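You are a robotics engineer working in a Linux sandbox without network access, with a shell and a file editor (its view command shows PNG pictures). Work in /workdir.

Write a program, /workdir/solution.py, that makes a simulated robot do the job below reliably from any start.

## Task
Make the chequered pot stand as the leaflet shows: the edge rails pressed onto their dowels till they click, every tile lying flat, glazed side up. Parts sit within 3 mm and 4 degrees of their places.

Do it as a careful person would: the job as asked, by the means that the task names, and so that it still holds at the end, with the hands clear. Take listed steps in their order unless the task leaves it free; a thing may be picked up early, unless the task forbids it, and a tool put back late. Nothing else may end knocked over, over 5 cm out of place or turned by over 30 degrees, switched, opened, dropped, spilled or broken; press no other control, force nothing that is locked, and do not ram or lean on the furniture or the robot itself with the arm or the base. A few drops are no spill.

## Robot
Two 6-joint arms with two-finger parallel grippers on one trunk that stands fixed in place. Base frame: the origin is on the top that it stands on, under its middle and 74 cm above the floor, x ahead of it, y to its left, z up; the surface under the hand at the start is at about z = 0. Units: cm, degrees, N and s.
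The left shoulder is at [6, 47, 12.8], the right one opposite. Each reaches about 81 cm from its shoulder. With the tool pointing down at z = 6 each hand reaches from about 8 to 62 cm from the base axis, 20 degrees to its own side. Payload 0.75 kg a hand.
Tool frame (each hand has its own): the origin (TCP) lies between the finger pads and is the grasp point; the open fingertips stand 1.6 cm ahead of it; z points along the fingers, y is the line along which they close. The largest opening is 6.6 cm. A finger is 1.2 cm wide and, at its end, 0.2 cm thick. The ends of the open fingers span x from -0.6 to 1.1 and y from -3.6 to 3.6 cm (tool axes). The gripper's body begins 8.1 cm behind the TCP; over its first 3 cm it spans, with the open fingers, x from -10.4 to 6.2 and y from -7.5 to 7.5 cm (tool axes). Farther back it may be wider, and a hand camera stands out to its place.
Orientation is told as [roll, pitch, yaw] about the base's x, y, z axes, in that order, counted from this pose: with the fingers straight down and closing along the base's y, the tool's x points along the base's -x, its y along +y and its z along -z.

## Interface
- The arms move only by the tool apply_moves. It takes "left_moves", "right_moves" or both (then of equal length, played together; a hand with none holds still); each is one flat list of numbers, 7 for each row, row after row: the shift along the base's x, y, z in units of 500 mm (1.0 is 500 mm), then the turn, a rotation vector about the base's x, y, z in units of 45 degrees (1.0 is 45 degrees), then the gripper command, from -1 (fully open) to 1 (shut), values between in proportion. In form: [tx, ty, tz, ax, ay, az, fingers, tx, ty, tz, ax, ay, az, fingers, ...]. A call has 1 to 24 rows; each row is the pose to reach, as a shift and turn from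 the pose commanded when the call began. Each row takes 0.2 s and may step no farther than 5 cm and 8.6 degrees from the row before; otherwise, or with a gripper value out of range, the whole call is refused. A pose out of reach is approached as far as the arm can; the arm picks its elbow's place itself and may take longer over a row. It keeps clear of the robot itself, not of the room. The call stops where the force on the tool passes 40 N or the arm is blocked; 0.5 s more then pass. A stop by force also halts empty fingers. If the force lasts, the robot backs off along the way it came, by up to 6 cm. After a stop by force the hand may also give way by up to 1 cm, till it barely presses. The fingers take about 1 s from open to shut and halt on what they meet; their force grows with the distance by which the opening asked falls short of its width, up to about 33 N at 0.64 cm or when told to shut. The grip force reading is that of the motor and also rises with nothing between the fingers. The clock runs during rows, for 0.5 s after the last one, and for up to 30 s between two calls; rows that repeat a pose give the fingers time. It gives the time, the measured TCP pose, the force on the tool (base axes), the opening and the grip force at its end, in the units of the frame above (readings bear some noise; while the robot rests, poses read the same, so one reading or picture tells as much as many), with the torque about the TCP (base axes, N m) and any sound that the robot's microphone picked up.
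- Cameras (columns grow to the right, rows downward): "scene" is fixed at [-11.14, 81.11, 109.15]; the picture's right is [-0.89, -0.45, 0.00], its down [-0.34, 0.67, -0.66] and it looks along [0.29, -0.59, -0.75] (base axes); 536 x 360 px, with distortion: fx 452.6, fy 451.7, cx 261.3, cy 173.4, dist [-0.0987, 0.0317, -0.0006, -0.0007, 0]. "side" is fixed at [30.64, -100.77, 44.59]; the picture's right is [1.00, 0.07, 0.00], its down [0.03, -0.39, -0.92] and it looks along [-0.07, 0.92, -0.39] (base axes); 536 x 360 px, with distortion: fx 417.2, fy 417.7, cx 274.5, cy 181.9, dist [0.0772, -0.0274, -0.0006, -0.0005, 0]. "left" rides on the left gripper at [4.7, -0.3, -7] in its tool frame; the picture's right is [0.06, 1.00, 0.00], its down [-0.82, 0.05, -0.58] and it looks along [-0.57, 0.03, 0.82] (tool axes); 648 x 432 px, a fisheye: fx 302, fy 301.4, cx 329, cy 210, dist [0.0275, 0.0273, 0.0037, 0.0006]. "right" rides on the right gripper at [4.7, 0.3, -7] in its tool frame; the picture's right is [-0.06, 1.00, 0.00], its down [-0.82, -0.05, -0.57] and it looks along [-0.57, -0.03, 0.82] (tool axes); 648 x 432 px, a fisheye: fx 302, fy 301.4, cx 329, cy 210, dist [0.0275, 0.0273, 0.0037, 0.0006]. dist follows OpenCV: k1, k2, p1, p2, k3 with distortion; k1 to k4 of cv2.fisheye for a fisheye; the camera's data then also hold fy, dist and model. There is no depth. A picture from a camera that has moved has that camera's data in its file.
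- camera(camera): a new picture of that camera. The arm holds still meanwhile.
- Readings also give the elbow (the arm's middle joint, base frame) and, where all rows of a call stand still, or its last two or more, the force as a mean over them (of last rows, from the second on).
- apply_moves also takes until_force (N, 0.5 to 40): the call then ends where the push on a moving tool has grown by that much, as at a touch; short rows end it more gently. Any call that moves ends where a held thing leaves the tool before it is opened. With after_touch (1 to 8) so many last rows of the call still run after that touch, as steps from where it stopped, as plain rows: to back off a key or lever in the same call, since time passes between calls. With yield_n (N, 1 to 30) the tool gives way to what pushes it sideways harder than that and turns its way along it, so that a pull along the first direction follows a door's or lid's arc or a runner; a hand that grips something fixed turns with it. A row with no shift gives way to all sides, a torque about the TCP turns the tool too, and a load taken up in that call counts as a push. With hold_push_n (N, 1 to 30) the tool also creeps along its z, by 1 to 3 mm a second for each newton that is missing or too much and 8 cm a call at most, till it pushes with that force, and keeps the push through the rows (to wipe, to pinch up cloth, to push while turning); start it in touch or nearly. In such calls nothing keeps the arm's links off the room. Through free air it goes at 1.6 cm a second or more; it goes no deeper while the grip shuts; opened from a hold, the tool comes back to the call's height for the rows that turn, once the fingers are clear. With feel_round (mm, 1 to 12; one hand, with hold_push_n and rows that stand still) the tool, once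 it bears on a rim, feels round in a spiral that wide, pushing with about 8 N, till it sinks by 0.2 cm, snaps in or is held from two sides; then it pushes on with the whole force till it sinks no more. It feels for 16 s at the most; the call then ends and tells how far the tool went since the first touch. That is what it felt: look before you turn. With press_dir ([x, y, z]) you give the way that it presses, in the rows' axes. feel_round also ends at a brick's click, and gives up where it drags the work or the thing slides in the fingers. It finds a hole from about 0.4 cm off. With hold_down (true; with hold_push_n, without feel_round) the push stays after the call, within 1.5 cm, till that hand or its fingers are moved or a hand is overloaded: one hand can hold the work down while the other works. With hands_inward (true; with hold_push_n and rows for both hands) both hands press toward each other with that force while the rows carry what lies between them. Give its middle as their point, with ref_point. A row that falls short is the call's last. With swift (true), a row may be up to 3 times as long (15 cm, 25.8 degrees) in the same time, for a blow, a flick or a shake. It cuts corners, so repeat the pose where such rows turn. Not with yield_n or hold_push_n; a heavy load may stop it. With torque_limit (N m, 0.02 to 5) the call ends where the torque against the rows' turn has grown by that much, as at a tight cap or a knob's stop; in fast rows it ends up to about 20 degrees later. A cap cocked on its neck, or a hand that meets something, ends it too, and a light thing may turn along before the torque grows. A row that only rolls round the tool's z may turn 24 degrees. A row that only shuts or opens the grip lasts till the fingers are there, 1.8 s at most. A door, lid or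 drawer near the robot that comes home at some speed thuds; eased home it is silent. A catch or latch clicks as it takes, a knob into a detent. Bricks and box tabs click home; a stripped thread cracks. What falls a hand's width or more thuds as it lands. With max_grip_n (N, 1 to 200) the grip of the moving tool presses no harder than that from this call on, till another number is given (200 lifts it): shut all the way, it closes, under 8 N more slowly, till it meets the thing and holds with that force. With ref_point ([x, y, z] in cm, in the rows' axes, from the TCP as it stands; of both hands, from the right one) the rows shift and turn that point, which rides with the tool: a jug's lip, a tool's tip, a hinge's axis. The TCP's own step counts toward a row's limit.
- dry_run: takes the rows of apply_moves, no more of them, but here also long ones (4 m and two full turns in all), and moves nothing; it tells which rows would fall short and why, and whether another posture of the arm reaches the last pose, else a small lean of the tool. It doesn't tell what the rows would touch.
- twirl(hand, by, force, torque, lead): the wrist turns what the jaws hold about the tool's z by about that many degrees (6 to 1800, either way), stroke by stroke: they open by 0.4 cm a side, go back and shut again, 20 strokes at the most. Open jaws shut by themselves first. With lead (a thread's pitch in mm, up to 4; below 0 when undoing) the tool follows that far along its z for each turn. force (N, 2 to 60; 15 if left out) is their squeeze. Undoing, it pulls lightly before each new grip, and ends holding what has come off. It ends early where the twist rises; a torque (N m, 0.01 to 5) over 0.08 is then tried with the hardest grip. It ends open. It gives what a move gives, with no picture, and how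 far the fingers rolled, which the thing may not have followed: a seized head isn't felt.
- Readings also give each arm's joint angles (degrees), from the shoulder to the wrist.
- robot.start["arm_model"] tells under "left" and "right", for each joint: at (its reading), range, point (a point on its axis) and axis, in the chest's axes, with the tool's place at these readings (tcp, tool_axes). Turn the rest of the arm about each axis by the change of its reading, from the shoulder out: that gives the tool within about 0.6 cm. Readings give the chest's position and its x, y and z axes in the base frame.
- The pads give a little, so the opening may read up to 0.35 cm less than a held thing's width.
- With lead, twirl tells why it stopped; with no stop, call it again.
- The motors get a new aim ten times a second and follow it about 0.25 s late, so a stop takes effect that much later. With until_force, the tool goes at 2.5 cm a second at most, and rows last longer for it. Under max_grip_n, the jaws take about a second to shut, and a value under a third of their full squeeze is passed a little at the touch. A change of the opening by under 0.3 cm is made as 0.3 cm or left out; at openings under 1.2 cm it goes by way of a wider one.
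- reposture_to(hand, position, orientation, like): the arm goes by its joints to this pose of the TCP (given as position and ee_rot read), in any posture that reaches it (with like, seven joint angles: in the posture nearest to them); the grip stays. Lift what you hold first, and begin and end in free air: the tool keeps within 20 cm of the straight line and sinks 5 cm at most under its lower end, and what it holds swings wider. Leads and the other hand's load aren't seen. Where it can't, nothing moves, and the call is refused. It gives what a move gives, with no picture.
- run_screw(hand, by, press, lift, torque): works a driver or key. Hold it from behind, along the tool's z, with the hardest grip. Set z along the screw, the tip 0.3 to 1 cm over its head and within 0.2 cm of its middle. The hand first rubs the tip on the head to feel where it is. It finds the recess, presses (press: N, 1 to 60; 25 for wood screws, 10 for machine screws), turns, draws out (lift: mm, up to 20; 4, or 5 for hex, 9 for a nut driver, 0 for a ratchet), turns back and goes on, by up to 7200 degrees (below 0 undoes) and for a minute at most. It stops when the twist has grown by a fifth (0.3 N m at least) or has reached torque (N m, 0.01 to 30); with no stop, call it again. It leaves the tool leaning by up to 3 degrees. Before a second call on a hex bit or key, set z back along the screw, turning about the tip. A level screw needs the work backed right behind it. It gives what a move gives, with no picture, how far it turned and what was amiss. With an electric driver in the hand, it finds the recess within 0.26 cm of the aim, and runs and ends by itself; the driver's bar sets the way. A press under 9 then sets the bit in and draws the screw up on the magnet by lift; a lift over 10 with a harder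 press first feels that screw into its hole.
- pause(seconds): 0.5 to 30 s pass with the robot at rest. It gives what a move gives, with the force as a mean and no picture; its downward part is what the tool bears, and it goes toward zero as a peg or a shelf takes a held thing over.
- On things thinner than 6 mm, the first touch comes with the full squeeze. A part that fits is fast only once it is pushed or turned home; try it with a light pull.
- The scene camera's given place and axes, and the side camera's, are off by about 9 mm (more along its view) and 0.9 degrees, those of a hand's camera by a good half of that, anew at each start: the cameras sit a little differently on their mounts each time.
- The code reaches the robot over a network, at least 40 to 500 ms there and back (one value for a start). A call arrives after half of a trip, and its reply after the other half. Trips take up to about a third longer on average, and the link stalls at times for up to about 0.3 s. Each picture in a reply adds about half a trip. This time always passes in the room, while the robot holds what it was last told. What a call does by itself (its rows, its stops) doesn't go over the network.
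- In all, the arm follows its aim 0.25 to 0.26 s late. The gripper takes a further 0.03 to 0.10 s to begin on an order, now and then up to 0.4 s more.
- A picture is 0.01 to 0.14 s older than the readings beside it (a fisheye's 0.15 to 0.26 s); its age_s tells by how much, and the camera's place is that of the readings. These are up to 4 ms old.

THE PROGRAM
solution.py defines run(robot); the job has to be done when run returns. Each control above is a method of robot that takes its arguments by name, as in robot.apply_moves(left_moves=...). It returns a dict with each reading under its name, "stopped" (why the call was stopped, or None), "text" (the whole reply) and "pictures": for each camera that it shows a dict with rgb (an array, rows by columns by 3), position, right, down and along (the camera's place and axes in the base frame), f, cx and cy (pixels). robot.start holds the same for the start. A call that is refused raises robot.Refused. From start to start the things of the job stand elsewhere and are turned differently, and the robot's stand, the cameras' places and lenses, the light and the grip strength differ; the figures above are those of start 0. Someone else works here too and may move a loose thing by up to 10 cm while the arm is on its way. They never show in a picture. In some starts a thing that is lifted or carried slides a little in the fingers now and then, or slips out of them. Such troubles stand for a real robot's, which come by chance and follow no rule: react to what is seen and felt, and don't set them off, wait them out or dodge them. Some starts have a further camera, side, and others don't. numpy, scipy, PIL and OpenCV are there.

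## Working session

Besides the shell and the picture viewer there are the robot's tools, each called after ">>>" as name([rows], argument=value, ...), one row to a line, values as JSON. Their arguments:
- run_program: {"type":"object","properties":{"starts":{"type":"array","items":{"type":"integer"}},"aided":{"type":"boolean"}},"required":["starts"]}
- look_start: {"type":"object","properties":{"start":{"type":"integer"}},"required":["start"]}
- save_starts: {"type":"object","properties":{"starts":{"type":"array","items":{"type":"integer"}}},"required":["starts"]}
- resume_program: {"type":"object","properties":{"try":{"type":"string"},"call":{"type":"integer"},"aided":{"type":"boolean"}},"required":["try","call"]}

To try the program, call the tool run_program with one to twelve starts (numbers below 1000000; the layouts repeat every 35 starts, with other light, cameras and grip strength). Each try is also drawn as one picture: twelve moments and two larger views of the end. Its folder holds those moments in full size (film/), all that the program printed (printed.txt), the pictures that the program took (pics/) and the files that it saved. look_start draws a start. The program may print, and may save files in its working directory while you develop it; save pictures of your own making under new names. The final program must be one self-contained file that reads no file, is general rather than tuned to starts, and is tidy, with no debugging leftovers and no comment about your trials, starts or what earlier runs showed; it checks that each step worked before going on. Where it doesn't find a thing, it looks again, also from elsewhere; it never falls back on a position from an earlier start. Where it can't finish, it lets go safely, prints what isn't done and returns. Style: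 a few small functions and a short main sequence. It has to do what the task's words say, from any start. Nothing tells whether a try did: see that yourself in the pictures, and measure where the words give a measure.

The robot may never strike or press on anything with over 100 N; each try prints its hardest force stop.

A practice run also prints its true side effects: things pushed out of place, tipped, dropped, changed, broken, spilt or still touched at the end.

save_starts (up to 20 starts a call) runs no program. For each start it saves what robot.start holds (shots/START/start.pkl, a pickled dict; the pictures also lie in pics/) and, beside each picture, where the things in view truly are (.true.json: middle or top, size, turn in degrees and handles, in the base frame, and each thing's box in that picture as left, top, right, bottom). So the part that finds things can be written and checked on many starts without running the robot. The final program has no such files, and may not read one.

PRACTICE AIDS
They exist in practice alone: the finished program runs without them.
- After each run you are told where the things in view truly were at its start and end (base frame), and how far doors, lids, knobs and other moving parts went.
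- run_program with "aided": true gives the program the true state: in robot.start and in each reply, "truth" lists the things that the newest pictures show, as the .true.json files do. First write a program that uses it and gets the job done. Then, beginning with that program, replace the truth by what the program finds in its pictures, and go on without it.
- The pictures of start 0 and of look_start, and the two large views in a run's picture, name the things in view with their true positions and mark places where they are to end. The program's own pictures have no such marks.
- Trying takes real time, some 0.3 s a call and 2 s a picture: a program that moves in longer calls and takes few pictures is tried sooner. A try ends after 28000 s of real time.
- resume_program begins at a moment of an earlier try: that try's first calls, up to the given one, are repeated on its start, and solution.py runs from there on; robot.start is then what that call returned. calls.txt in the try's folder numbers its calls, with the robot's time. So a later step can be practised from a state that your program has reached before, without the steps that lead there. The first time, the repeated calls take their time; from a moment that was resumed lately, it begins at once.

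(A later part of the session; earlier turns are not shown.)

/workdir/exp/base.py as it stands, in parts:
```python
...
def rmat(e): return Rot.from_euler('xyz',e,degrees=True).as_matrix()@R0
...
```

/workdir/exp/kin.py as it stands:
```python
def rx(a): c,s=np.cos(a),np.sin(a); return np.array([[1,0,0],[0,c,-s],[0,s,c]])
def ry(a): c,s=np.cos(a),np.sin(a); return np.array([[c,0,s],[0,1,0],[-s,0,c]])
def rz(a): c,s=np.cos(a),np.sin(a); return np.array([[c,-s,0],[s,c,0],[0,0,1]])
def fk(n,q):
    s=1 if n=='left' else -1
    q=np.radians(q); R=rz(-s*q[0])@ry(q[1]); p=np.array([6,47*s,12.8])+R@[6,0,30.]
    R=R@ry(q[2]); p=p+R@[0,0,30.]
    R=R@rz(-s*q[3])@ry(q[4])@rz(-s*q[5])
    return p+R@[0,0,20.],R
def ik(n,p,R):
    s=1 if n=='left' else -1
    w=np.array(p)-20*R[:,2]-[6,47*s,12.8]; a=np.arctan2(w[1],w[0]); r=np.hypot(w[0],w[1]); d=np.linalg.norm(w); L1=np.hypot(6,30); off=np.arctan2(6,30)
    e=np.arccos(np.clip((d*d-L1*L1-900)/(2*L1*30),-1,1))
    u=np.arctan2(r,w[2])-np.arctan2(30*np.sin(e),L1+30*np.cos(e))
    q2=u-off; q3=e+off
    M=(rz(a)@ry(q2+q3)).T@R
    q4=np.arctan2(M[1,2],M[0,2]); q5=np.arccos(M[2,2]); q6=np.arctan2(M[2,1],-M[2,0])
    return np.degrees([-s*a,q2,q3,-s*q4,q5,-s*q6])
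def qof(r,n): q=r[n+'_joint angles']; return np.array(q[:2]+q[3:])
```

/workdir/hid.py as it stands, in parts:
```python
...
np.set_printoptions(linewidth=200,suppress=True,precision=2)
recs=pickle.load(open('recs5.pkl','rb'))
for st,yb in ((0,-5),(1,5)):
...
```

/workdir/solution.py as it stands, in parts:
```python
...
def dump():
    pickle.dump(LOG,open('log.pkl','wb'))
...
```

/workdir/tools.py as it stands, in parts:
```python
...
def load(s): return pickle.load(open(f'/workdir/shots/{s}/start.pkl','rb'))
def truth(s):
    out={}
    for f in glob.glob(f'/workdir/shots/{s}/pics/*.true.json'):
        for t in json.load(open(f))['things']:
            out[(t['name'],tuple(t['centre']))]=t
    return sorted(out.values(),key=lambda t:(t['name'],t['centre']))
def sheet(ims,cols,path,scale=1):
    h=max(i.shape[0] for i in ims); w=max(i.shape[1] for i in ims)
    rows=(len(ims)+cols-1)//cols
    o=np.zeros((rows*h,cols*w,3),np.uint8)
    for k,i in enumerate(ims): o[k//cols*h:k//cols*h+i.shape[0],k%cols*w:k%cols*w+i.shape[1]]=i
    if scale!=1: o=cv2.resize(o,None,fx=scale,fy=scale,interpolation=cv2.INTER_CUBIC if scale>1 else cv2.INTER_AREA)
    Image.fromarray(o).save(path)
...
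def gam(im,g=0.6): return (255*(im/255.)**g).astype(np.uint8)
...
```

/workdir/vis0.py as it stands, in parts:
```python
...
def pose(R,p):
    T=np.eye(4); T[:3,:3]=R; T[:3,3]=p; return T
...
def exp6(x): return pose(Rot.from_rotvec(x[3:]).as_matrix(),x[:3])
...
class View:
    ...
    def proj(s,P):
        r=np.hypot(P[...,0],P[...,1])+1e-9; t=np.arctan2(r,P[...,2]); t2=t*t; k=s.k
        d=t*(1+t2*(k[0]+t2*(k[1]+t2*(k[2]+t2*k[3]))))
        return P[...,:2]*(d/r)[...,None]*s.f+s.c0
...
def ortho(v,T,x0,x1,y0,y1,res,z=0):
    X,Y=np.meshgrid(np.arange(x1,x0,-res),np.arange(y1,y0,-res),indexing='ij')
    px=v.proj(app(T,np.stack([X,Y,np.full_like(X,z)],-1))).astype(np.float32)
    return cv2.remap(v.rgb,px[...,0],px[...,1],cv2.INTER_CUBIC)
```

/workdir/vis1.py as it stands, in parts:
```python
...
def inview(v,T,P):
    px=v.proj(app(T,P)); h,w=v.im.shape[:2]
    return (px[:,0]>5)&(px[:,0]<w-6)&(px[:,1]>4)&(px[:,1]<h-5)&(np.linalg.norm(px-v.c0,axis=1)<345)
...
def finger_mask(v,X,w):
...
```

```bash
cd /workdir
cat > dow.py <<'E'
from fitboard import *
recs=[r for r in pickle.load(open('recs5.pkl','rb')) if r['tag']=='board' and r['score']>.75]
for r in recs: r['v']=View(r['v']); r['mask']=finger_mask(r['v'],r['X'],6.59)
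D=[(8.9,8.4),(8.9,-8.4),(-8.9,8.4),(-8.9,-8.4),(5.3,11.5),(-5.3,11.5),(5.3,-11.5),(-5.3,-11.5)]
ims=[]
for z in (0,.5,.7,.9):
  for x,y in D:
    acc=[]
    for r in recs:
        v=r['v'];T=r['T'];P=np.array([[x,y,z]])
        if not inview(v,T,P)[0] or np.linalg.norm(app(T,P))>20: continue
        px=v.proj(app(T,P))[0].astype(int)
        if r['mask'][max(0,px[1]-15):px[1]+15,max(0,px[0]-15):px[0]+15].any(): continue
        acc.append(ortho(v,T,x-1.2,x+1.2,y-1.2,y+1.2,.016,z)[:150,:150].astype(float))
    m=np.mean(acc,0); m=np.clip((m-m.mean((0,1)))*3+130,0,255).astype(np.uint8)
    for k in (0,1): 
        cv2.line(m,(75,0),(75,20),(255,0,0)); cv2.line(m,(0,75),(20,75),(255,0,0))
    cv2.circle(m,(75,75),1,(255,0,0)); cv2.putText(m,str(len(acc)),(0,145),0,.4,(0,0,0))
    ims.append(m)
sheet(ims,8,'v/a.png')
E
python dow.py
```

```text
(no output)
```

View /workdir/v/a.png

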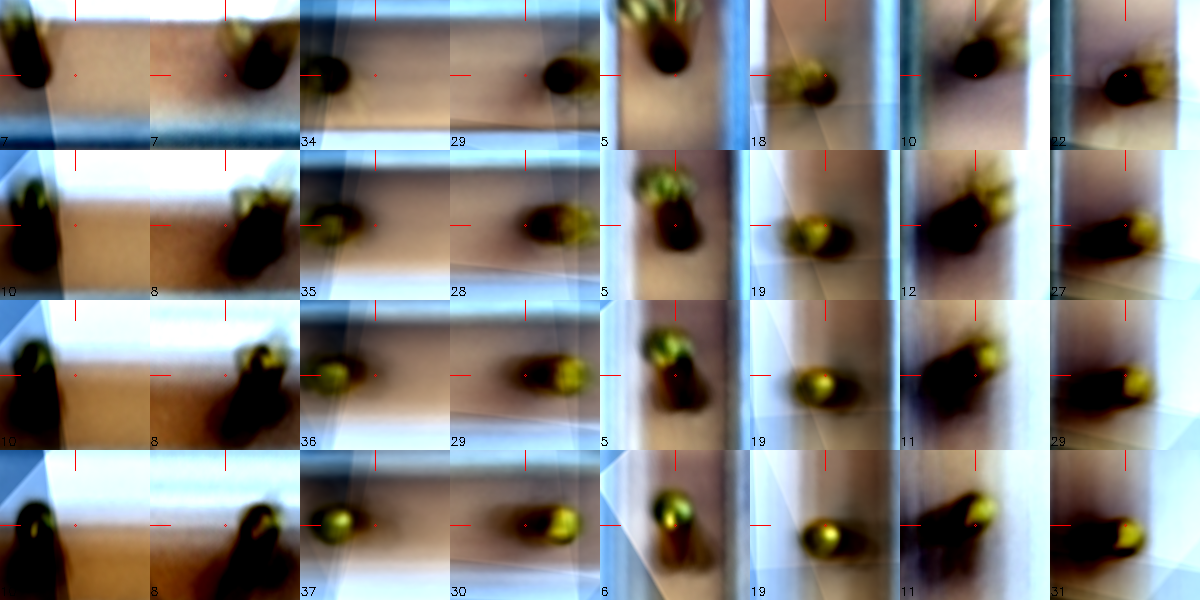

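```bash
cd /workdir; cat > st.py <<'E'
exec(open('/workdir/exp/base.py').read()); exec(open('/workdir/exp/kin.py').read())
np.set_printoptions(linewidth=220,suppress=True,precision=2)
J=pickle.load(open('runs/007_start0/joints.pkl','rb')); n='left'
def jac(n,q):
    p,R=fk(n,q); C=[]
    for e in np.eye(6):
        p2,R2=fk(n,q+e*1e-3); C.append(np.r_[(p2-p)/100,Rot.from_matrix(R2@R.T).as_rotvec()]/np.radians(1e-3))
    return np.array(C).T
E=[];Tq=[]
for tag,q,r in J:
    qq=qof(r,n); tau=jac(n,qq).T@np.r_[r[n+'_force'],r[n+'_torque']]
    E.append(qq-q); Tq.append(tau)
E=np.array(E);Tq=np.array(Tq)
for k in list(range(0,len(J),6)): print(J[k][0],E[k],Tq[k],J[k][2]['left_force'])
for j in range(6):
    a=np.polyfit(np.radians(E[:,j]),Tq[:,j],1); print(j,a,np.corrcoef(E[:,j],Tq[:,j])[0,1],np.degrees(-a[1]/a[0]))
E
python st.py
cat > leaf.py <<'E'
from fitboard import *
recs=[r for r in pickle.load(open('recs5.pkl','rb')) if r['tag']=='board' and r['score']>.75 and r['st']==0]
ims=[r['v']['rgb'] for r in recs[:40:5]]
sheet([gam(i,.7) for i in ims[:6]],3,'v/a.png',.8)
E
python leaf.py
```

```text
pause [ 0.6  -1.01 -0.35 -2.27  1.28  1.82] [ 0.58 -1.58 -1.26  0.26 -0.12 -0.05] [0.0, -1.6, 3.4]
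ramp [ 0.4  -0.71 -0.35 -2.17  1.08  1.62] [-0.15 -0.33  1.3  -0.25  0.93 -0.06] [-3.4, 5.1, 0.8]
ramp [ 0.4  -0.81 -0.35 -2.07  0.98  1.82] [-0.14 -1.15 -1.3   0.06 -0.44 -0.  ] [1.6, -1.7, 2.2]
ramp [ 0.5  -0.91 -0.35 -2.07  1.08  2.02] [-0.1  -1.8  -1.56  0.07 -0.3  -0.07] [1.4, -1.3, 3.7]
ramp [ 0.4  -0.91 -0.45 -2.07  0.98  1.82] [-0.55 -1.3  -0.71 -0.04 -0.17  0.03] [0.4, 1.1, 2.3]
ramp [ 0.6  -0.71 -0.15 -2.07  1.08  1.92] [ 0.29  0.67  2.65 -0.18  1.51  0.01] [-5.3, 6.9, -0.4]
ramp [ 0.7  -0.01 -0.35 -2.07  1.68  2.02] [ 0.18  1.37  2.95 -0.21  1.57  0.05] [-4.8, 6.4, -1.6]
ramp [ 0.7   0.49 -0.05 -2.07  1.38  1.82] [ 0.09  0.78  0.66 -0.08  0.31 -0.01] [-0.3, 0.3, -1.1]
ramp [ 0.7   1.09 -0.15 -2.17  1.48  2.02] [ 0.54  1.68  1.41 -0.03  0.25 -0.02] [-1.9, 0.7, -3.5]
ramp [ 0.7   1.49 -0.15 -2.07  1.28  2.02] [ 0.01  1.58 -0.42  0.06 -0.74  0.04] [3.4, -4.6, -3.3]
pause [ 0.7   1.29 -0.25 -2.07  1.28  1.92] [ 0.05  1.55 -0.05 -0.03 -0.5   0.  ] [2.5, -3.4, -3.1]
dither [ 0.6   0.27 -0.27 -2.29  1.11  2.07] [ 0.05 -0.01 -0.19  0.06 -0.22 -0.  ] [0.2, -0.5, -0.3]
dither [ 0.57  0.44 -0.4  -2.46  1.35  2.26] [-0.33 -0.36 -1.12  0.02 -0.53 -0.  ] [2.8, -2.5, 0.8]
ramp1 [ 0.38 -0.88 -0.36 -2.33  1.    1.76] [ 0.09 -1.18 -0.34 -0.03  0.1  -0.07] [-1.2, 1.4, 2.1]
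ramp1 [ 0.41 -0.74 -0.67 -2.26  1.    1.66] [-0.33 -1.8  -1.35 -0.05 -0.39 -0.05] [0.8, 0.0, 3.2]
step [ 0.41 -0.79 -0.72 -2.58  1.01  2.15] [ 0.04 -1.24 -0.98  0.01 -0.36 -0.06] [0.2, -0.4, 2.0]
step [ 0.42 -0.8  -0.76 -2.36  1.01  1.72] [ 0.05 -1.51 -1.07  0.08 -0.34 -0.01] [-0.1, -0.2, 2.5]
0 [69.13 -0.64] 0.5235868720550437 0.5302363477338876
1 [72.65  0.06] 0.8640682555384533 -0.04944475345435041
2 [130.77   0.88] 0.36124690284807737 -0.38761591673723633
3 [1.35 0.03] 0.0300819641163602 -1.459735964153512
4 [77.43 -1.55] 0.46286622006835476 1.144429781579077
5 [ 4.55 -0.16] 0.3566827544638918 2.035714564852486
```

View /workdir/v/a.png

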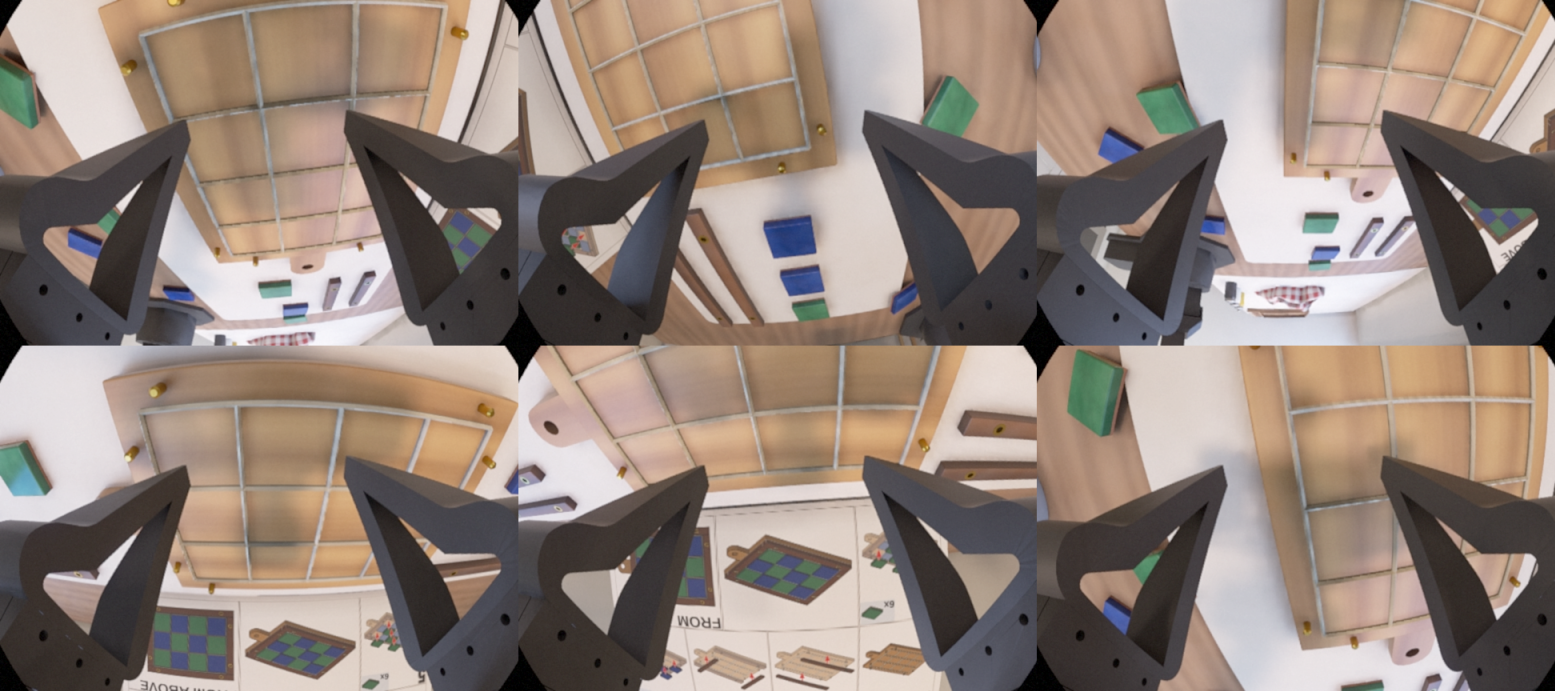

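```bash
cd /workdir; cat > leaf.py <<'E'
from fitboard import *
sift=cv2.SIFT_create(contrastThreshold=.02)
outs=[]
for st,yb in ((0,-5),(1,5)):
    recs=[r for r in pickle.load(open('recs5.pkl','rb')) if r['tag']=='board' and r['score']>.75 and r['st']==st]
    for r in recs:
        v=r['v']=View(r['v']); m=~finger_mask(v,r['X'],6.59)
        k,d=sift.detectAndCompute(cv2.cvtColor(v.rgb,cv2.COLOR_RGB2GRAY),m.astype(np.uint8)); C=inv(r['T'])
        r['o']=C[:3,3]; r['rays']=v.ray(np.array([p.pt for p in k]))@C[:3,:3].T; r['d']=d
    P=[]
    for i,a in enumerate(recs):
        for b in recs[:i]:
            if np.linalg.norm(a['o']-b['o'])<5: continue
            for m,n in cv2.BFMatcher().knnMatch(a['d'],b['d'],k=2):
                if m.distance>.7*n.distance: continue
                u,w=a['rays'][m.queryIdx],b['rays'][m.trainIdx]
                t=np.linalg.lstsq(np.stack([u,-w],1),b['o']-a['o'],rcond=None)[0]
                p,q=a['o']+t[0]*u,b['o']+t[1]*w
                if np.linalg.norm(p-q)<.1 and t.min()>5 and u@w<.97: P.append(p)
    P=np.array(P)+[37,yb,2.4]; P=P[(P[:,0]>50)&(P[:,0]<80)&(P[:,2]>2)&(abs(P[:,1]-yb)<25)]
    A=np.c_[np.ones(len(P)),P[:,1]-yb,P[:,2]]; w=np.ones(len(P))
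    for it in range(30): c=np.linalg.lstsq(A*w[:,None],P[:,0]*w,rcond=None)[0]; w=1/(1+((A@c-P[:,0])/.3)**2)**.5
    print(st,len(P),c,P[w>.7].min(0),P[w>.7].max(0))
    up=np.array([c[2],0,1]); up/=np.linalg.norm(up); yy=np.array([c[1],1,0]); yy/=np.linalg.norm(yy)
    L=pose(np.c_[up,yy,np.cross(up,yy)],[c[0]-37,0,-2.4])
    best=sorted(recs,key=lambda r:-(r['T']@L)[2,3]/np.linalg.norm((r['T']@L)[:3,3])-.02*r['o'][2])[:3]
    for r in best: outs.append(ortho(r['v'],r['T']@L,-2,35,-25,25,.1))
sheet(outs,3,'v/a.png')
E
python leaf.py
```

```text
0 2263 [52.293  0.007  0.565] [ 53.542 -25.556   2.089] [63.244 12.787 19.185]
1 4437 [52.232  0.     0.573] [ 53.173 -10.652   2.007] [64.668 20.509 21.698]
```

View /workdir/v/a.png

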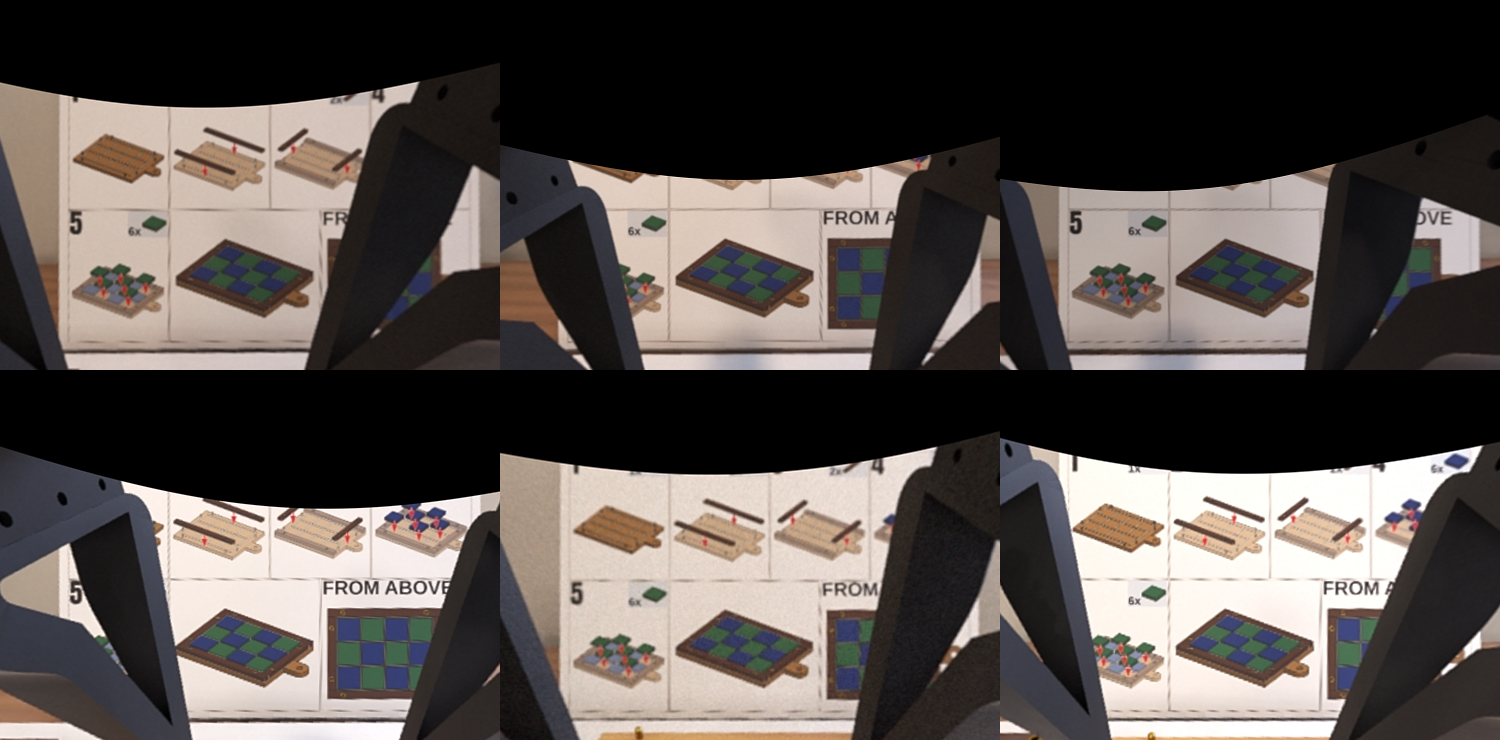

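```bash
cd /workdir
cat > hid2.py <<'E'
from fitboard import *
from scipy.optimize import least_squares
np.set_printoptions(linewidth=200,suppress=True,precision=2)
recs=[r for r in pickle.load(open('recs5.pkl','rb')) if r['tag']=='board' and r['score']>.7]
for r in recs: r['q']=ik(r['n'],r['Tt'][:3,3],r['Tt'][:3,:3])
def m_world(r,x): return pose(Rot.from_rotvec(np.radians(x[:3])).as_matrix()@r['Tt'][:3,:3],r['Tt'][:3,3]+x[3:6])
def m_tool(r,x): return pose(r['Tt'][:3,:3]@Rot.from_rotvec(np.radians(x[:3])).as_matrix(),r['Tt'][:3,3]+x[3:6])
def m_jo(r,x): return pose(fk(r['n'],r['q']+x[:6])[1],r['Tt'][:3,3]+x[6:9])
def m_full(r,x): p,R=fk(r['n'],r['q']+x[:6]); return pose(R,p)
def m_fullp(r,x): p,R=fk(r['n'],r['q']+x[:6]); return pose(R,p+x[6:9])
def m_fullt(r,x): p,R=fk(r['n'],r['q']+x[:6]); return pose(R,p+x[6:9])@exp6(np.r_[x[9:12],np.radians(x[12:15])])
for name,m,N in (('world',m_world,6),('tool',m_tool,6),('jo',m_jo,9),('full',m_full,6),('fullp',m_fullp,9),('fullt',m_fullt,15)):
  for st,yb in ((0,-5),(1,5)):
    for n in ('right','left'):
      rs=[r for r in recs if r['st']==st and r['n']==n]; B=pose(np.eye(3),[37,yb,2.3])
      def res(x):
        o=[]
        for r in rs:
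            Tr=B@inv(r['T'])@inv(r['X']); M=m(r,x); o.append(np.r_[(Tr[:3,3]-M[:3,3])/.1,Rot.from_matrix(Tr[:3,:3]@M[:3,:3].T).as_rotvec(degrees=True)/.3])
        return np.r_[np.ravel(o),x/3]
      s=least_squares(res,np.zeros(N),loss='soft_l1'); e=s.fun[:-N].reshape(-1,6)*[.1,.1,.1,.3,.3,.3]
      print(name,st,n,len(rs),'rms',np.sqrt((e**2).mean(0)),s.x)
E
python hid2.py
```

```text
world 0 right 26 rms [0.07 0.05 0.1  0.31 0.3  0.33] [-0.84 -1.71 -0.11  0.03  0.23 -0.44]
world 0 left 26 rms [0.16 0.09 0.22 0.25 0.32 0.47] [-2.97  2.47  1.16 -0.29 -0.07 -0.07]
world 1 right 26 rms [0.08 0.3  0.18 0.38 0.56 0.42] [-1.71 -3.31  4.15 -0.05  0.52 -0.59]
world 1 left 26 rms [0.08 0.06 0.08 0.32 0.4  0.16] [ 0.57 -0.83 -2.82 -0.03 -0.   -0.34]
tool 0 right 26 rms [0.07 0.05 0.1  1.2  1.05 0.32] [-1.02 -1.14  0.21  0.03  0.23 -0.44]
tool 0 left 26 rms [0.16 0.09 0.22 3.26 1.7  0.89] [ 2.19  1.57 -1.21 -0.29 -0.07 -0.07]
tool 1 right 26 rms [0.08 0.3  0.18 1.62 2.8  0.48] [ 0.62 -1.61 -4.36 -0.05  0.52 -0.59]
tool 1 left 26 rms [0.08 0.06 0.08 0.66 0.8  0.21] [-0.58 -0.43  2.88 -0.03 -0.   -0.34]
jo 0 right 26 rms [0.07 0.05 0.1  0.17 0.15 0.06] [ 0.58  0.19  0.19 -1.97 -0.53  1.11  0.03  0.23 -0.44]
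jo 0 left 26 rms [0.16 0.09 0.22 0.14 0.13 0.07] [-1.38 -0.13 -0.13  3.8  -0.93 -0.63 -0.29 -0.07 -0.07]
jo 1 right 26 rms [0.08 0.3  0.18 0.22 0.18 0.09] [ 0.34 -0.09 -0.09 -3.5  -0.08 -3.61 -0.05  0.52 -0.59]
jo 1 left 26 rms [0.08 0.06 0.08 0.16 0.15 0.05] [ 0.28 -0.1  -0.1  -1.07  0.23 -2.48 -0.03 -0.   -0.34]
full 0 right 26 rms [0.07 0.04 0.05 0.17 0.16 0.07] [ 0.85  0.48  0.09 -1.95 -0.72  1.38]
full 0 left 26 rms [0.07 0.17 0.06 0.19 0.14 0.25] [-0.99 -1.13  2.38  3.79 -2.37 -0.46]
full 1 right 26 rms [0.08 0.3  0.06 0.26 0.27 0.13] [ 1.54  1.05 -0.73 -3.55 -0.51 -2.39]
full 1 left 26 rms [0.07 0.07 0.04 0.16 0.15 0.13] [ 0.44  0.14  0.4  -1.08 -0.47 -2.32]
fullp 0 right 26 rms [0.06 0.03 0.04 0.17 0.15 0.07] [ 0.59  0.05  0.23 -1.95 -0.45  1.11 -0.11  0.24 -0.3 ]
fullp 0 left 26 rms [0.05 0.06 0.04 0.14 0.13 0.08] [-1.38 -0.23 -0.27  3.78 -0.7  -0.6  -0.55  0.23 -0.58]
fullp 1 right 26 rms [0.06 0.29 0.05 0.22 0.19 0.09] [ 0.68  0.47 -0.52 -3.51 -0.18 -3.27 -0.62  0.55 -0.44]
fullp 1 left 26 rms [0.06 0.04 0.04 0.16 0.15 0.05] [ 0.32 -0.17 -0.13 -1.08  0.32 -2.44 -0.07 -0.1  -0.55]
fullt 0 right 26 rms [0.04 0.03 0.04 0.12 0.14 0.06] [ 0.56  0.08  0.25 -1.88 -0.49  0.54 -0.09  0.25 -0.26  0.01 -0.05  0.   -0.06 -0.14  0.54]
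fullt 0 left 26 rms [0.03 0.04 0.04 0.13 0.13 0.08] [-1.3  -0.31 -0.06  3.77 -0.82 -0.27 -0.52  0.21 -0.64 -0.05  0.06 -0.1   0.03 -0.03  0.27]
fullt 1 right 26 rms [0.04 0.3  0.05 0.17 0.14 0.09] [ 0.79  0.66 -0.81 -3.57 -0.16 -1.58 -0.56  0.42 -0.43  0.08 -0.04 -0.02  0.21  0.03 -1.58]
fullt 1 left 26 rms [0.03 0.03 0.03 0.11 0.08 0.05] [ 0.31 -0.11 -0.39 -1.13  0.45 -1.22 -0.12 -0.03 -0.74 -0.01 -0.07 -0.11 -0.05  0.19  1.22]
```

```bash
cd /workdir; cat > jd2.py <<'E'
exec(open('/workdir/exp/base.py').read()); exec(open('/workdir/exp/kin.py').read())
np.set_printoptions(linewidth=220,suppress=True,precision=2)
J=pickle.load(open(f'runs/005_start1/joints.pkl','rb'))
for n in ('left',):
    for j in (1,5):
        for nn,jj,q,r in J:
            if nn==n and jj==j: print(j,qof(r,n),ik(n,r[n+'_position'],rmat(r[n+'_ee_rot'])),r[n+'_position'])
L=pickle.load(open('runs/005_start1/log.pkl','rb'))
print({k:v for k,v in L[0][2]['pictures']['right'].items() if k!='rgb'})
E
python jd2.py
```

```text
1 [48.1 27.3 78.5  0.2 74.8 48.2] [48.11 27.11 78.7   0.18 74.75 48.27] [37.79, 11.46, 8.6]
1 [48.1 27.3 78.5  0.2 74.7 48.2] [48.15 27.21 78.59  0.18 74.76 48.3 ] [37.8, 11.41, 8.57]
1 [48.1 27.3 78.5  0.2 74.7 48.2] [48.15 27.22 78.6   0.18 74.74 48.3 ] [37.8, 11.41, 8.56]
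1 [48.1 27.3 78.5  0.2 74.7 48.2] [48.16 27.25 78.55  0.18 74.76 48.31] [37.8, 11.39, 8.56]
1 [48.1 27.3 78.5  0.2 74.7 48.2] [48.16 27.25 78.56  0.18 74.75 48.31] [37.8, 11.39, 8.55]
1 [48.2 27.3 78.5  0.2 74.9 48.2] [48.16 27.22 78.64  0.19 74.84 48.31] [37.75, 11.44, 8.54]
1 [48.2 27.3 78.5  0.2 74.8 48.2] [48.2  27.24 78.59  0.11 74.81 48.37] [37.77, 11.41, 8.55]
1 [48.2 26.7 78.5  0.2 74.8 48.2] [48.17 26.6  78.56  0.15 74.83 48.34] [37.81, 11.38, 9.09]
1 [48.2 26.6 78.5  0.2 74.8 48.2] [48.15 26.55 78.59  0.22 74.78 48.2 ] [37.81, 11.37, 9.12]
1 [48.2 26.6 78.6  0.2 74.8 48.2] [48.19 26.5  78.65  0.14 74.7  48.25] [37.81, 11.37, 9.13]
1 [48.2 26.6 78.6  0.2 74.7 48.2] [48.22 26.48 78.62  0.14 74.75 48.28] [37.79, 11.35, 9.16]
1 [48.2 26.6 78.6  0.2 74.7 48.2] [48.22 26.48 78.61  0.14 74.77 48.28] [37.79, 11.35, 9.17]
1 [48.2 26.6 78.6  0.2 74.7 48.2] [48.22 26.47 78.59  0.14 74.78 48.28] [37.79, 11.35, 9.18]
1 [48.2 26.6 78.6  0.2 74.7 48.2] [48.19 26.45 78.63  0.21 74.69 48.24] [37.8, 11.34, 9.18]
5 [48.3 26.6 78.6  0.1 74.5 51. ] [48.27 26.39 78.81  0.03 74.44 50.96] [37.8, 11.33, 9.14]
5 [48.3 26.6 78.6  0.1 74.5 51. ] [48.3  26.45 78.72 -0.03 74.55 51.1 ] [37.8, 11.33, 9.14]
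5 [48.3 26.6 78.6  0.1 74.9 50.4] [48.35 26.49 78.64 -0.   74.86 50.55] [37.71, 11.35, 9.14]
5 [48.3 26.6 78.6  0.1 74.8 50.1] [48.35 26.49 78.64 -0.   74.86 50.15] [37.71, 11.35, 9.14]
5 [48.3 26.6 78.6  0.1 74.8 49.6] [48.35 26.49 78.64 -0.   74.86 49.75] [37.71, 11.35, 9.14]
5 [48.3 26.6 78.6  0.1 74.8 49.1] [48.35 26.52 78.6  -0.   74.88 49.25] [37.72, 11.34, 9.14]
5 [48.3 26.6 78.6  0.1 74.8 48.6] [48.35 26.52 78.6  -0.   74.88 48.65] [37.72, 11.34, 9.14]
5 [48.3 26.6 78.6  0.1 74.8 45.6] [48.35 26.52 78.6  -0.   74.88 45.75] [37.72, 11.34, 9.14]
5 [48.3 26.6 78.6  0.1 74.8 45.6] [48.32 26.47 78.68  0.07 74.78 45.7 ] [37.72, 11.34, 9.14]
5 [48.3 26.6 78.6  0.4 74.8 45.9] [48.31 26.4  78.77  0.37 74.75 45.92] [37.63, 11.3, 9.15]
5 [48.3 26.6 78.6  0.4 74.8 46.3] [48.31 26.4  78.77  0.36 74.75 46.32] [37.63, 11.3, 9.15]
5 [48.3 26.6 78.6  0.4 74.8 46.9] [48.31 26.41 78.79  0.36 74.72 47.02] [37.63, 11.3, 9.14]
5 [48.3 26.6 78.6  0.4 74.8 47.1] [48.3  26.42 78.77  0.36 74.73 47.21] [37.64, 11.3, 9.14]
5 [48.3 26.6 78.6  0.4 74.8 47.9] [48.29 26.43 78.75  0.36 74.73 48.  ] [37.65, 11.3, 9.14]
{'position': array([39.43,  4.19, 19.46]), 'right': array([ 0.98, -0.22, -0.01]), 'down': array([-0.2 , -0.89,  0.41]), 'along': array([-0.1 , -0.4 , -0.91]), 'f': 302.0, 'cx': 329.0, 'cy': 210.0, 'fy': 301.4, 'dist': array([0.03, 0.03, 0.  , 0.  ]), 'model': 'fisheye', 'age_s': 0.167}
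```

```bash
mkdir -p /workdir/src; cd /workdir; cat > src/a_geometry.py <<'E'
import cv2
import numpy as np
from scipy.optimize import least_squares, linear_sum_assignment
from scipy.spatial.transform import Rotation

# ---------------------------------------------------------------- poses (4 x 4, cm)


def pose(position=(0, 0, 0), rotation=np.eye(3)):
    T = np.eye(4)
    T[:3, :3], T[:3, 3] = rotation, position
    return T


def shift(x=0.0, y=0.0, z=0.0):
    return pose((x, y, z))


def turn(axis, degrees):
    c, s = np.cos(np.radians(degrees)), np.sin(np.radians(degrees))
    i, j = {"x": (1, 2), "y": (2, 0), "z": (0, 1)}[axis]
    T = np.eye(4)
    T[i, i], T[i, j], T[j, i], T[j, j] = c, -s, s, c
    return T


def inv(T):
    return pose(-T[:3, :3].T @ T[:3, 3], T[:3, :3].T)


def apply(T, points):
    return np.asarray(points) @ T[:3, :3].T + T[:3, 3]


def from_vector(x):
    """Pose from a shift (cm) and a rotation vector (degrees)."""
    return pose(x[:3], Rotation.from_rotvec(x[3:], degrees=True).as_matrix())


def to_vector(T):
    return np.r_[T[:3, 3], Rotation.from_matrix(T[:3, :3]).as_rotvec(degrees=True)]


def difference(A, B):
    """Shift and turn from B to A, in the base's axes."""
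    return to_vector(pose(A[:3, 3] - B[:3, 3], A[:3, :3] @ B[:3, :3].T))


def heading(T):
    return np.degrees(np.arctan2(T[1, 0], T[0, 0]))


def tilt(T):
    return np.degrees(np.arccos(np.clip(T[2, 2], -1, 1)))


def level(x, y, z, yaw=0.0):
    return shift(x, y, z) @ turn("z", yaw)


def corners(size, centre=(0, 0, 0)):
    signs = [(x, y, z) for x in (-.5, .5) for y in (-.5, .5) for z in (-.5, .5)]
    return np.array(signs) * size + centre


# ---------------------------------------------------------------- arm kinematics

DOWN = turn("y", 180)
SHOULDER = np.array([6, 47, 12.8])
ELBOW_OFFSET, LINK, HAND = 6.0, 30.0, 20.0
JOINT_RANGE = np.array([(-175, 175), (-104, 70), (2, 178), (-175, 175), (-105, 126), (-175, 175)])


def forward(side, q):
    """Tool pose for six joint angles; side is 1 for the left arm and -1 for the right."""
    return (pose(SHOULDER * (1, side, 1)) @ turn("z", -side * q[0]) @ turn("y", q[1])
            @ shift(ELBOW_OFFSET, 0, LINK) @ turn("y", q[2]) @ shift(z=LINK)
            @ turn("z", -side * q[3]) @ turn("y", q[4]) @ turn("z", -side * q[5]) @ shift(z=HAND))


def joints(side, T):
    """Joint angles, elbow up, for a tool pose; the arm is straight if that is out of reach."""
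    wrist = T[:3, 3] - HAND * T[:3, 2] - SHOULDER * (1, side, 1)
    upper, kink = np.hypot(ELBOW_OFFSET, LINK), np.arctan2(ELBOW_OFFSET, LINK)
    bend = np.arccos(np.clip((wrist @ wrist - upper**2 - LINK**2) / (2 * upper * LINK), -1, 1))
    slope = np.arctan2(np.hypot(*wrist[:2]), wrist[2])
    slope -= np.arctan2(LINK * np.sin(bend), upper + LINK * np.cos(bend))
    waist, shoulder, elbow = np.degrees([np.arctan2(wrist[1], wrist[0]), slope - kink, bend + kink])
    M = (turn("z", waist) @ turn("y", shoulder + elbow)).T @ T
    roll, pitch, spin = np.degrees([np.arctan2(M[1, 2], M[0, 2]), np.arccos(np.clip(M[2, 2], -1, 1)),
                                    np.arctan2(M[2, 1], -M[2, 0])])
    return np.array([-side * waist, shoulder, elbow, -side * roll, pitch, -side * spin])
E
cat > src/c_arm.py <<'E'


# ---------------------------------------------------------------- moving an arm

OPEN = 6.6
SHOULDER_LAG = 0.9      # degrees by which friction keeps the shoulder behind its command


class Arm:
    def __init__(self, robot, name):
        self.robot, self.name, self.side = robot, name, 1 if name == "left" else -1
        self.reply = robot.start
        self.aim = self.read()          # the pose last commanded
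        self.bias = np.zeros(6)         # command less reading, for each joint
        self.sinking = 0                # the way in which the shoulder moved last
        self.error = np.zeros(9)        # true less read: six joint angles and a shift
        self.gap = OPEN

    def value(self, key):
        return np.array(self.reply[f"{self.name}_{key}"], float)

    def read(self):
        rotation = Rotation.from_euler("xyz", self.value("ee_rot"), degrees=True).as_matrix()
        return pose(self.value("position"), rotation) @ DOWN

    def correct(self, read, error=None):
        error = self.error if error is None else error
        return pose(error[6:]) @ forward(self.side, joints(self.side, read) + error[:6])

    def tool(self):
        return self.correct(self.read())

    def joints_for(self, tool):
        return joints(self.side, pose(-self.error[6:]) @ tool) - self.error[:6]

    def play(self, poses, **options):
        """Command the poses one after another; tells why the arm stopped, if it did."""
        fingers = 1 - 2 * self.gap / OPEN
        for first in range(0, len(poses), 20):
            rows = [np.r_[difference(T, self.aim) / (50, 50, 50, 45, 45, 45), fingers]
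                    for T in poses[first:first + 20]]
            self.reply = self.robot.apply_moves(**{self.name + "_moves": np.ravel(rows).tolist()}, **options)
            self.aim = poses[first:first + 20][-1]
            if self.reply["stopped"]:
                self.aim = self.read()
                return self.reply["stopped"]
        return None

    def path(self, start, end, speed):
        """Poses along a straight line, eased at both ends, turning as the joints would."""
        qa, qb = joints(self.side, start), joints(self.side, end)
        steps = max(np.linalg.norm(end[:3, 3] - start[:3, 3]) / speed, abs(difference(end, start)[3:]).max() / 7)
        count = max(1, int(np.ceil(steps)))
        while True:
            t = np.linspace(0, 1, count + 1)
            t = t - .6 * np.sin(2 * np.pi * t) / (2 * np.pi) * min(1, 6 / count)
            poses = [pose(start[:3, 3] + s * (end[:3, 3] - start[:3, 3]), forward(self.side, qa + s * (qb - qa))[:3, :3])
                     for s in t]
            poses[0], poses[-1] = start, end
            moves = np.array([difference(b, a) for a, b in zip(poses, poses[1:])])
            if np.linalg.norm(moves[:, :3], axis=1).max() < 4.9 and np.linalg.norm(moves[:, 3:], axis=1).max() < 8.4:
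                return poses[1:]
            count += 1

    def move(self, tool, speed=3.0, rest=0):
        """Go to a tool pose and learn from how far the joints come to rest beside it."""
        q = self.joints_for(tool)
        sink = q[1] - joints(self.side, self.read())[1]
        if abs(sink) > .12:
            self.sinking = np.sign(sink)
        command = forward(self.side, q + self.bias + np.eye(6)[1] * SHOULDER_LAG * self.sinking)
        stopped = self.play(self.path(self.aim, command, speed) + [command] * rest)
        miss = q - joints(self.side, self.read())
        if not stopped:
            self.bias = np.clip(self.bias + miss * (.9 if abs(miss).max() > .6 else .6), -6, 6)
        return stopped

    def settle(self, tool, tolerance, tries=6, speed=3.0):
        for _ in range(tries):
            self.move(tool, speed)
            miss = difference(tool, self.tool())
            if np.hypot(*miss[:2]) < tolerance and abs(miss[2]) < 2.5 * tolerance and abs(miss[3:]).max() < 8 * tolerance:
                return True
        return False

    def fingers(self, gap, rows=1):
        self.gap = gap
        self.play([self.aim] * rows)
        return float(self.value("opening"))
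E
cat > exp/e4.py <<'E'

import pickle
LOG=[]
def pic(a,tag,**kw):
    r=a.robot.camera(camera=a.name); LOG.append(dict(tag=tag,n=a.name,pic=r['pictures'][a.name],read=a.read(),op=float(a.value('opening')),gap=a.gap,truth=r.get('truth'),**kw))
def grasp(T,lean,depth,h): return T@shift(z=h/2-depth)@DOWN@turn('y',-lean)@shift(-.35,0,-1.55)
def cost(a,G):
    q=a.joints_for(G); m=np.minimum(q-JOINT_RANGE[:,0],JOINT_RANGE[:,1]-q).min()
    return 1e3*(m<8 or q[2]<40 or q[4]<25)+abs(q[3])+.2*abs(q[5])
def run(robot):
    A={n:Arm(robot,n) for n in('left','right')}; out=open('out.txt','w')
    tr=robot.start['truth']; yb=[t for t in tr if 'long' in t['name']][0]['centre'][1]-27.8
    LOG.append(dict(tag='start',start={k:v for k,v in robot.start.items()},yb=yb))
    for n,o in (('right','left'),('left','right')):
        a=A[n]; s=a.side
        A[o].move(shift(25,-45*s,22)@DOWN)
        for x,y,z,yaw,lean in ((33,yb+8*s,18,0,10),(38,yb+3*s,14,90*s,20),(36,yb+28*s,20,0,15),(20,18*s,22,0,10),(38,45*s,20,0,15),(18,28*s,22,90*s,10)):
            a.move(level(x,y,z,yaw)@DOWN@turn('y',-lean),rest=1); pic(a,'survey')
        mine=[t for t in tr if t['centre'][1]*s>yb*s]; ng=0
        for t in mine:
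            tile='tile' in t['name']; h=1.2 if tile else 1.1
            yaw=t['yaw'] if tile else 90
            opts=[grasp(level(*t['centre'],yaw+k),20,.45 if tile else .7,h) for k in range(0,360,90 if tile else 180)]
            G=min(opts,key=lambda G:cost(a,G))
            if cost(a,G)>1e3 or t['centre'][0]>50: continue
            a.gap=OPEN if tile else 4.5
            a.move(shift(z=7)@G,rest=1); pic(a,'high',t=t)
            for k in range(3):
                a.move(shift(z=2.6 if t['tilt'] else 1.7)@G); print(t['name'],k,difference(shift(z=2.6 if t['tilt'] else 1.7)@G,a.tool()).round(2),a.bias.round(1),file=out)
            pic(a,'low',t=t)
            if t['tilt']==0 and t['centre'][0]>25 and (not tile or ng<2):
                ng+=tile
                a.move(shift(z=.5)@G); print('  ',difference(shift(z=.5)@G,a.tool()).round(2),file=out)
                a.move(G); print('  ',difference(G,a.tool()).round(2),file=out)
                op=a.fingers(0); print('shut',op,a.value('gripper_force'),a.reply['time'],difference(G,a.tool()).round(2),file=out)
                a.move(shift(z=4)@G,1.5,rest=1); pic(a,'held',t=t)
                if tile: P=grasp(level(37,yb+2.6*s,2.6+.6+1,90*s),20,.45,h)
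                elif 'long' in t['name']: P=grasp(level(28.1,yb,2.6+.55+1.6,90*s),20,.7,h)
                else: P=grasp(level(37,yb-11.5,2.6+.55+1.6,180),20,.7,h)
                a.move(shift(z=3)@P); 
                for k in range(4):
                    a.move(P); print('  place',difference(P,a.tool()).round(2),a.value('opening'),file=out)
                pic(a,'over',t=t)
                a.move(shift(z=3)@P); a.move(shift(z=3)@G); a.move(shift(z=1)@G); a.move(G)
                a.fingers(OPEN if tile else 4.5)
            a.move(shift(z=7)@G)
        a.gap=OPEN
    pickle.dump(LOG,open('log.pkl','wb'))
E
cat src/a_geometry.py src/c_arm.py exp/e4.py > solution.py
python - <<'E'
exec(open('/workdir/solution.py').read())
q=np.array([40,20,80,10,60,120.]); print(joints(1,forward(1,q)),joints(-1,forward(-1,q)))
for s in (1,-1):
  G=grasp(level(37,0,3,90*s),20,.45,1.2); print(G.round(2),joints(s,G).round(1),apply(G,[4.7,0,-7]))
G=grasp(level(37,-16,3,180),20,.45,1.2); print(G.round(2),joints(-1,G).round(1),apply(G,[4.7,0,-7]))
E
```

```text
[ 40.  20.  80.  10.  60. 120.] [ 40.  20.  80.  10.  60. 120.]
[[-0.   -1.    0.   37.  ]
 [-0.94  0.    0.34 -0.2 ]
 [-0.34  0.   -0.94  4.73]
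 [ 0.    0.    0.    1.  ]] [ 60.2  68.9  11.3 -11.  116.9 146.7] [37.         -7.01193513  9.69658428]
[[-0.    1.    0.   37.  ]
 [ 0.94  0.   -0.34  0.2 ]
 [-0.34  0.   -0.94  4.73]
 [ 0.    0.    0.    1.  ]] [ 60.2  68.9  11.3 -11.  116.9 146.7] [37.          7.01193513  9.69658428]
[[  0.94  -0.    -0.34  37.2 ]
 [ -0.    -1.     0.   -16.  ]
 [ -0.34   0.    -0.94   4.73]
 [  0.     0.     0.     1.  ]] [  39.2   32.7   79.3   12.6   83.8 -143.9] [ 44.01193513 -16.           9.69658428]
```

```bash
cd /workdir; sed -i "s/turn('y',-lean)/turn('y',lean)/g" exp/e4.py; cat src/a_geometry.py src/c_arm.py exp/e4.py > solution.py
python - <<'E'
exec(open('/workdir/solution.py').read())
np.set_printoptions(suppress=True,precision=2)
for s in (1,-1):
  G=grasp(level(37,0,3,90*s),20,.45,1.2); print(joints(s,G).round(1),apply(G,[4.7,0,-7]))
G=grasp(level(37,-16,3,180),20,.45,1.2); print(joints(-1,G).round(1),apply(G,[4.7,0,-7]))
for s in (1,-1):
 for yb in (-5,10):
  for x,y,z,yaw,lean in ((33,yb+8*s,18,0,10),(38,yb+3*s,14,90*s,20),(36,yb+28*s,20,0,15),(20,18*s,22,0,10),(38,45*s,20,0,15),(18,28*s,22,90*s,10)):
    print(s,yb,joints(s,level(x,y,z,yaw)@DOWN@turn('y',lean)).round(0))
E
```

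```text
[ 51.7  34.8  76.2  15.2  54.1 134.4] [37.   -1.16 12.67]
[ 51.7  34.8  76.2  15.2  54.1 134.4] [37.    1.16 12.67]
[  53.1   15.7  108.3  -22.4   45.9 -112.7] [ 38.16 -16.    12.67]
1 -5 [ 55.  41.  37.   9. 107.  57.]
1 -5 [ 53.  37.  53.  12.  74. 141.]
1 -5 [ 34.  13.  80.   9. 100.  35.]
1 -5 [59. -4. 97.  9. 92. 59.]
1 -5 [ 3.  3. 93.  1. 99.  3.]
1 -5 [ 52. -31. 121.   6.  82. 142.]
1 10 [44. 12. 84.  7. 91. 43.]
1 10 [ 40.  14.  91.  17.  63. 124.]
1 10 [14.  1. 96.  4. 98. 14.]
1 10 [59. -4. 97.  9. 92. 59.]
1 10 [ 3.  3. 93.  1. 99.  3.]
1 10 [ 52. -31. 121.   6.  82. 142.]
-1 -5 [48. 20. 73.  7. 94. 48.]
-1 -5 [ 45.  20.  82.  15.  65. 130.]
-1 -5 [22.  4. 92.  6. 98. 22.]
-1 -5 [59. -4. 97.  9. 92. 59.]
-1 -5 [ 3.  3. 93.  1. 99.  3.]
-1 -5 [ 52. -31. 121.   6.  82. 142.]
-1 10 [ 58.  55.  11.  10. 118.  62.]
-1 10 [ 56.  55.  21.  11.  88. 147.]
-1 10 [ 40.  19.  70.  10. 102.  41.]
-1 10 [59. -4. 97.  9. 92. 59.]
-1 10 [ 3.  3. 93.  1. 99.  3.]
-1 10 [ 52. -31. 121.   6.  82. 142.]
```

```bash
cd /workdir; python - <<'E'
from tools import *
for s in range(35):
    t=truth(s); L=[x for x in t if 'long' in x['name']]
    yb=round(L[0]['centre'][1]-27.8)
    r=load(s); im=r['pictures']['left']['rgb']
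    tl=[x for x in t if 'tile' in x['name']]
    print(s,yb,len(t),'bright',im[:150].mean((0,1)).round(),'tilted',sum(x['tilt']>0 for x in tl),'far',[x['centre'][:2] for x in tl if x['centre'][0]>45],'left B/G',sum(x['centre'][1]>0 and 'blue' in x['name'] for x in tl),sum(x['centre'][1]>0 and 'green' in x['name'] for x in tl))
E
```

```text
0 -5 16 bright [184. 165. 160.] tilted 3 far [] left B/G 3 3
1 5 16 bright [202. 186. 174.] tilted 2 far [] left B/G 3 3
2 0 16 bright [158. 149. 143.] tilted 3 far [] left B/G 3 2
3 -5 16 bright [129. 102.  90.] tilted 0 far [] left B/G 4 3
4 5 16 bright [179. 164. 152.] tilted 3 far [] left B/G 3 3
5 -5 16 bright [117.  93.  80.] tilted 2 far [] left B/G 3 2
6 -5 16 bright [115.  92.  80.] tilted 1 far [] left B/G 3 3
7 5 16 bright [159. 134. 123.] tilted 3 far [] left B/G 3 3
8 -5 16 bright [140. 111.  94.] tilted 2 far [] left B/G 3 3
9 -5 16 bright [162. 147. 141.] tilted 4 far [] left B/G 3 3
10 -5 16 bright [172. 152. 139.] tilted 3 far [] left B/G 3 3
11 -5 16 bright [118.  91.  75.] tilted 3 far [] left B/G 3 3
12 5 16 bright [152. 131. 118.] tilted 0 far [] left B/G 3 3
13 5 16 bright [178. 157. 144.] tilted 3 far [] left B/G 3 3
14 5 16 bright [153. 137. 122.] tilted 3 far [[52.2, 30.8]] left B/G 3 4
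15 -5 16 bright [165. 146. 138.] tilted 2 far [] left B/G 3 2
16 -5 16 bright [112.  90.  82.] tilted 4 far [] left B/G 3 3
17 0 16 bright [160. 150. 145.] tilted 4 far [] left B/G 3 3
18 5 16 bright [149. 127. 116.] tilted 2 far [] left B/G 3 3
19 5 16 bright [172. 152. 139.] tilted 3 far [[52.0, -28.6]] left B/G 4 3
20 5 16 bright [158. 145. 136.] tilted 3 far [] left B/G 3 3
21 5 16 bright [167. 151. 139.] tilted 2 far [] left B/G 3 3
22 5 16 bright [163. 143. 131.] tilted 6 far [[52.4, 28.6]] left B/G 3 3
23 0 16 bright [157. 137. 127.] tilted 2 far [] left B/G 3 3
24 0 16 bright [176. 166. 163.] tilted 2 far [] left B/G 3 3
25 5 16 bright [158. 146. 142.] tilted 1 far [] left B/G 3 3
26 -5 16 bright [130.  98.  81.] tilted 4 far [] left B/G 3 3
27 5 16 bright [177. 154. 136.] tilted 5 far [] left B/G 3 3
28 -5 16 bright [141. 115. 102.] tilted 2 far [] left B/G 3 3
29 -5 16 bright [127.  96.  80.] tilted 4 far [] left B/G 3 3
30 -5 16 bright [183. 163. 149.] tilted 2 far [] left B/G 3 3
31 5 16 bright [194. 175. 158.] tilted 3 far [] left B/G 3 3
32 -5 16 bright [161. 129. 112.] tilted 4 far [[52.0, 28.3]] left B/G 3 3
33 10 16 bright [164. 143. 129.] tilted 4 far [[52.1, 34.1], [52.4, -29.9]] left B/G 3 3
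34 5 16 bright [171. 149. 135.] tilted 1 far [] left B/G 3 4
```

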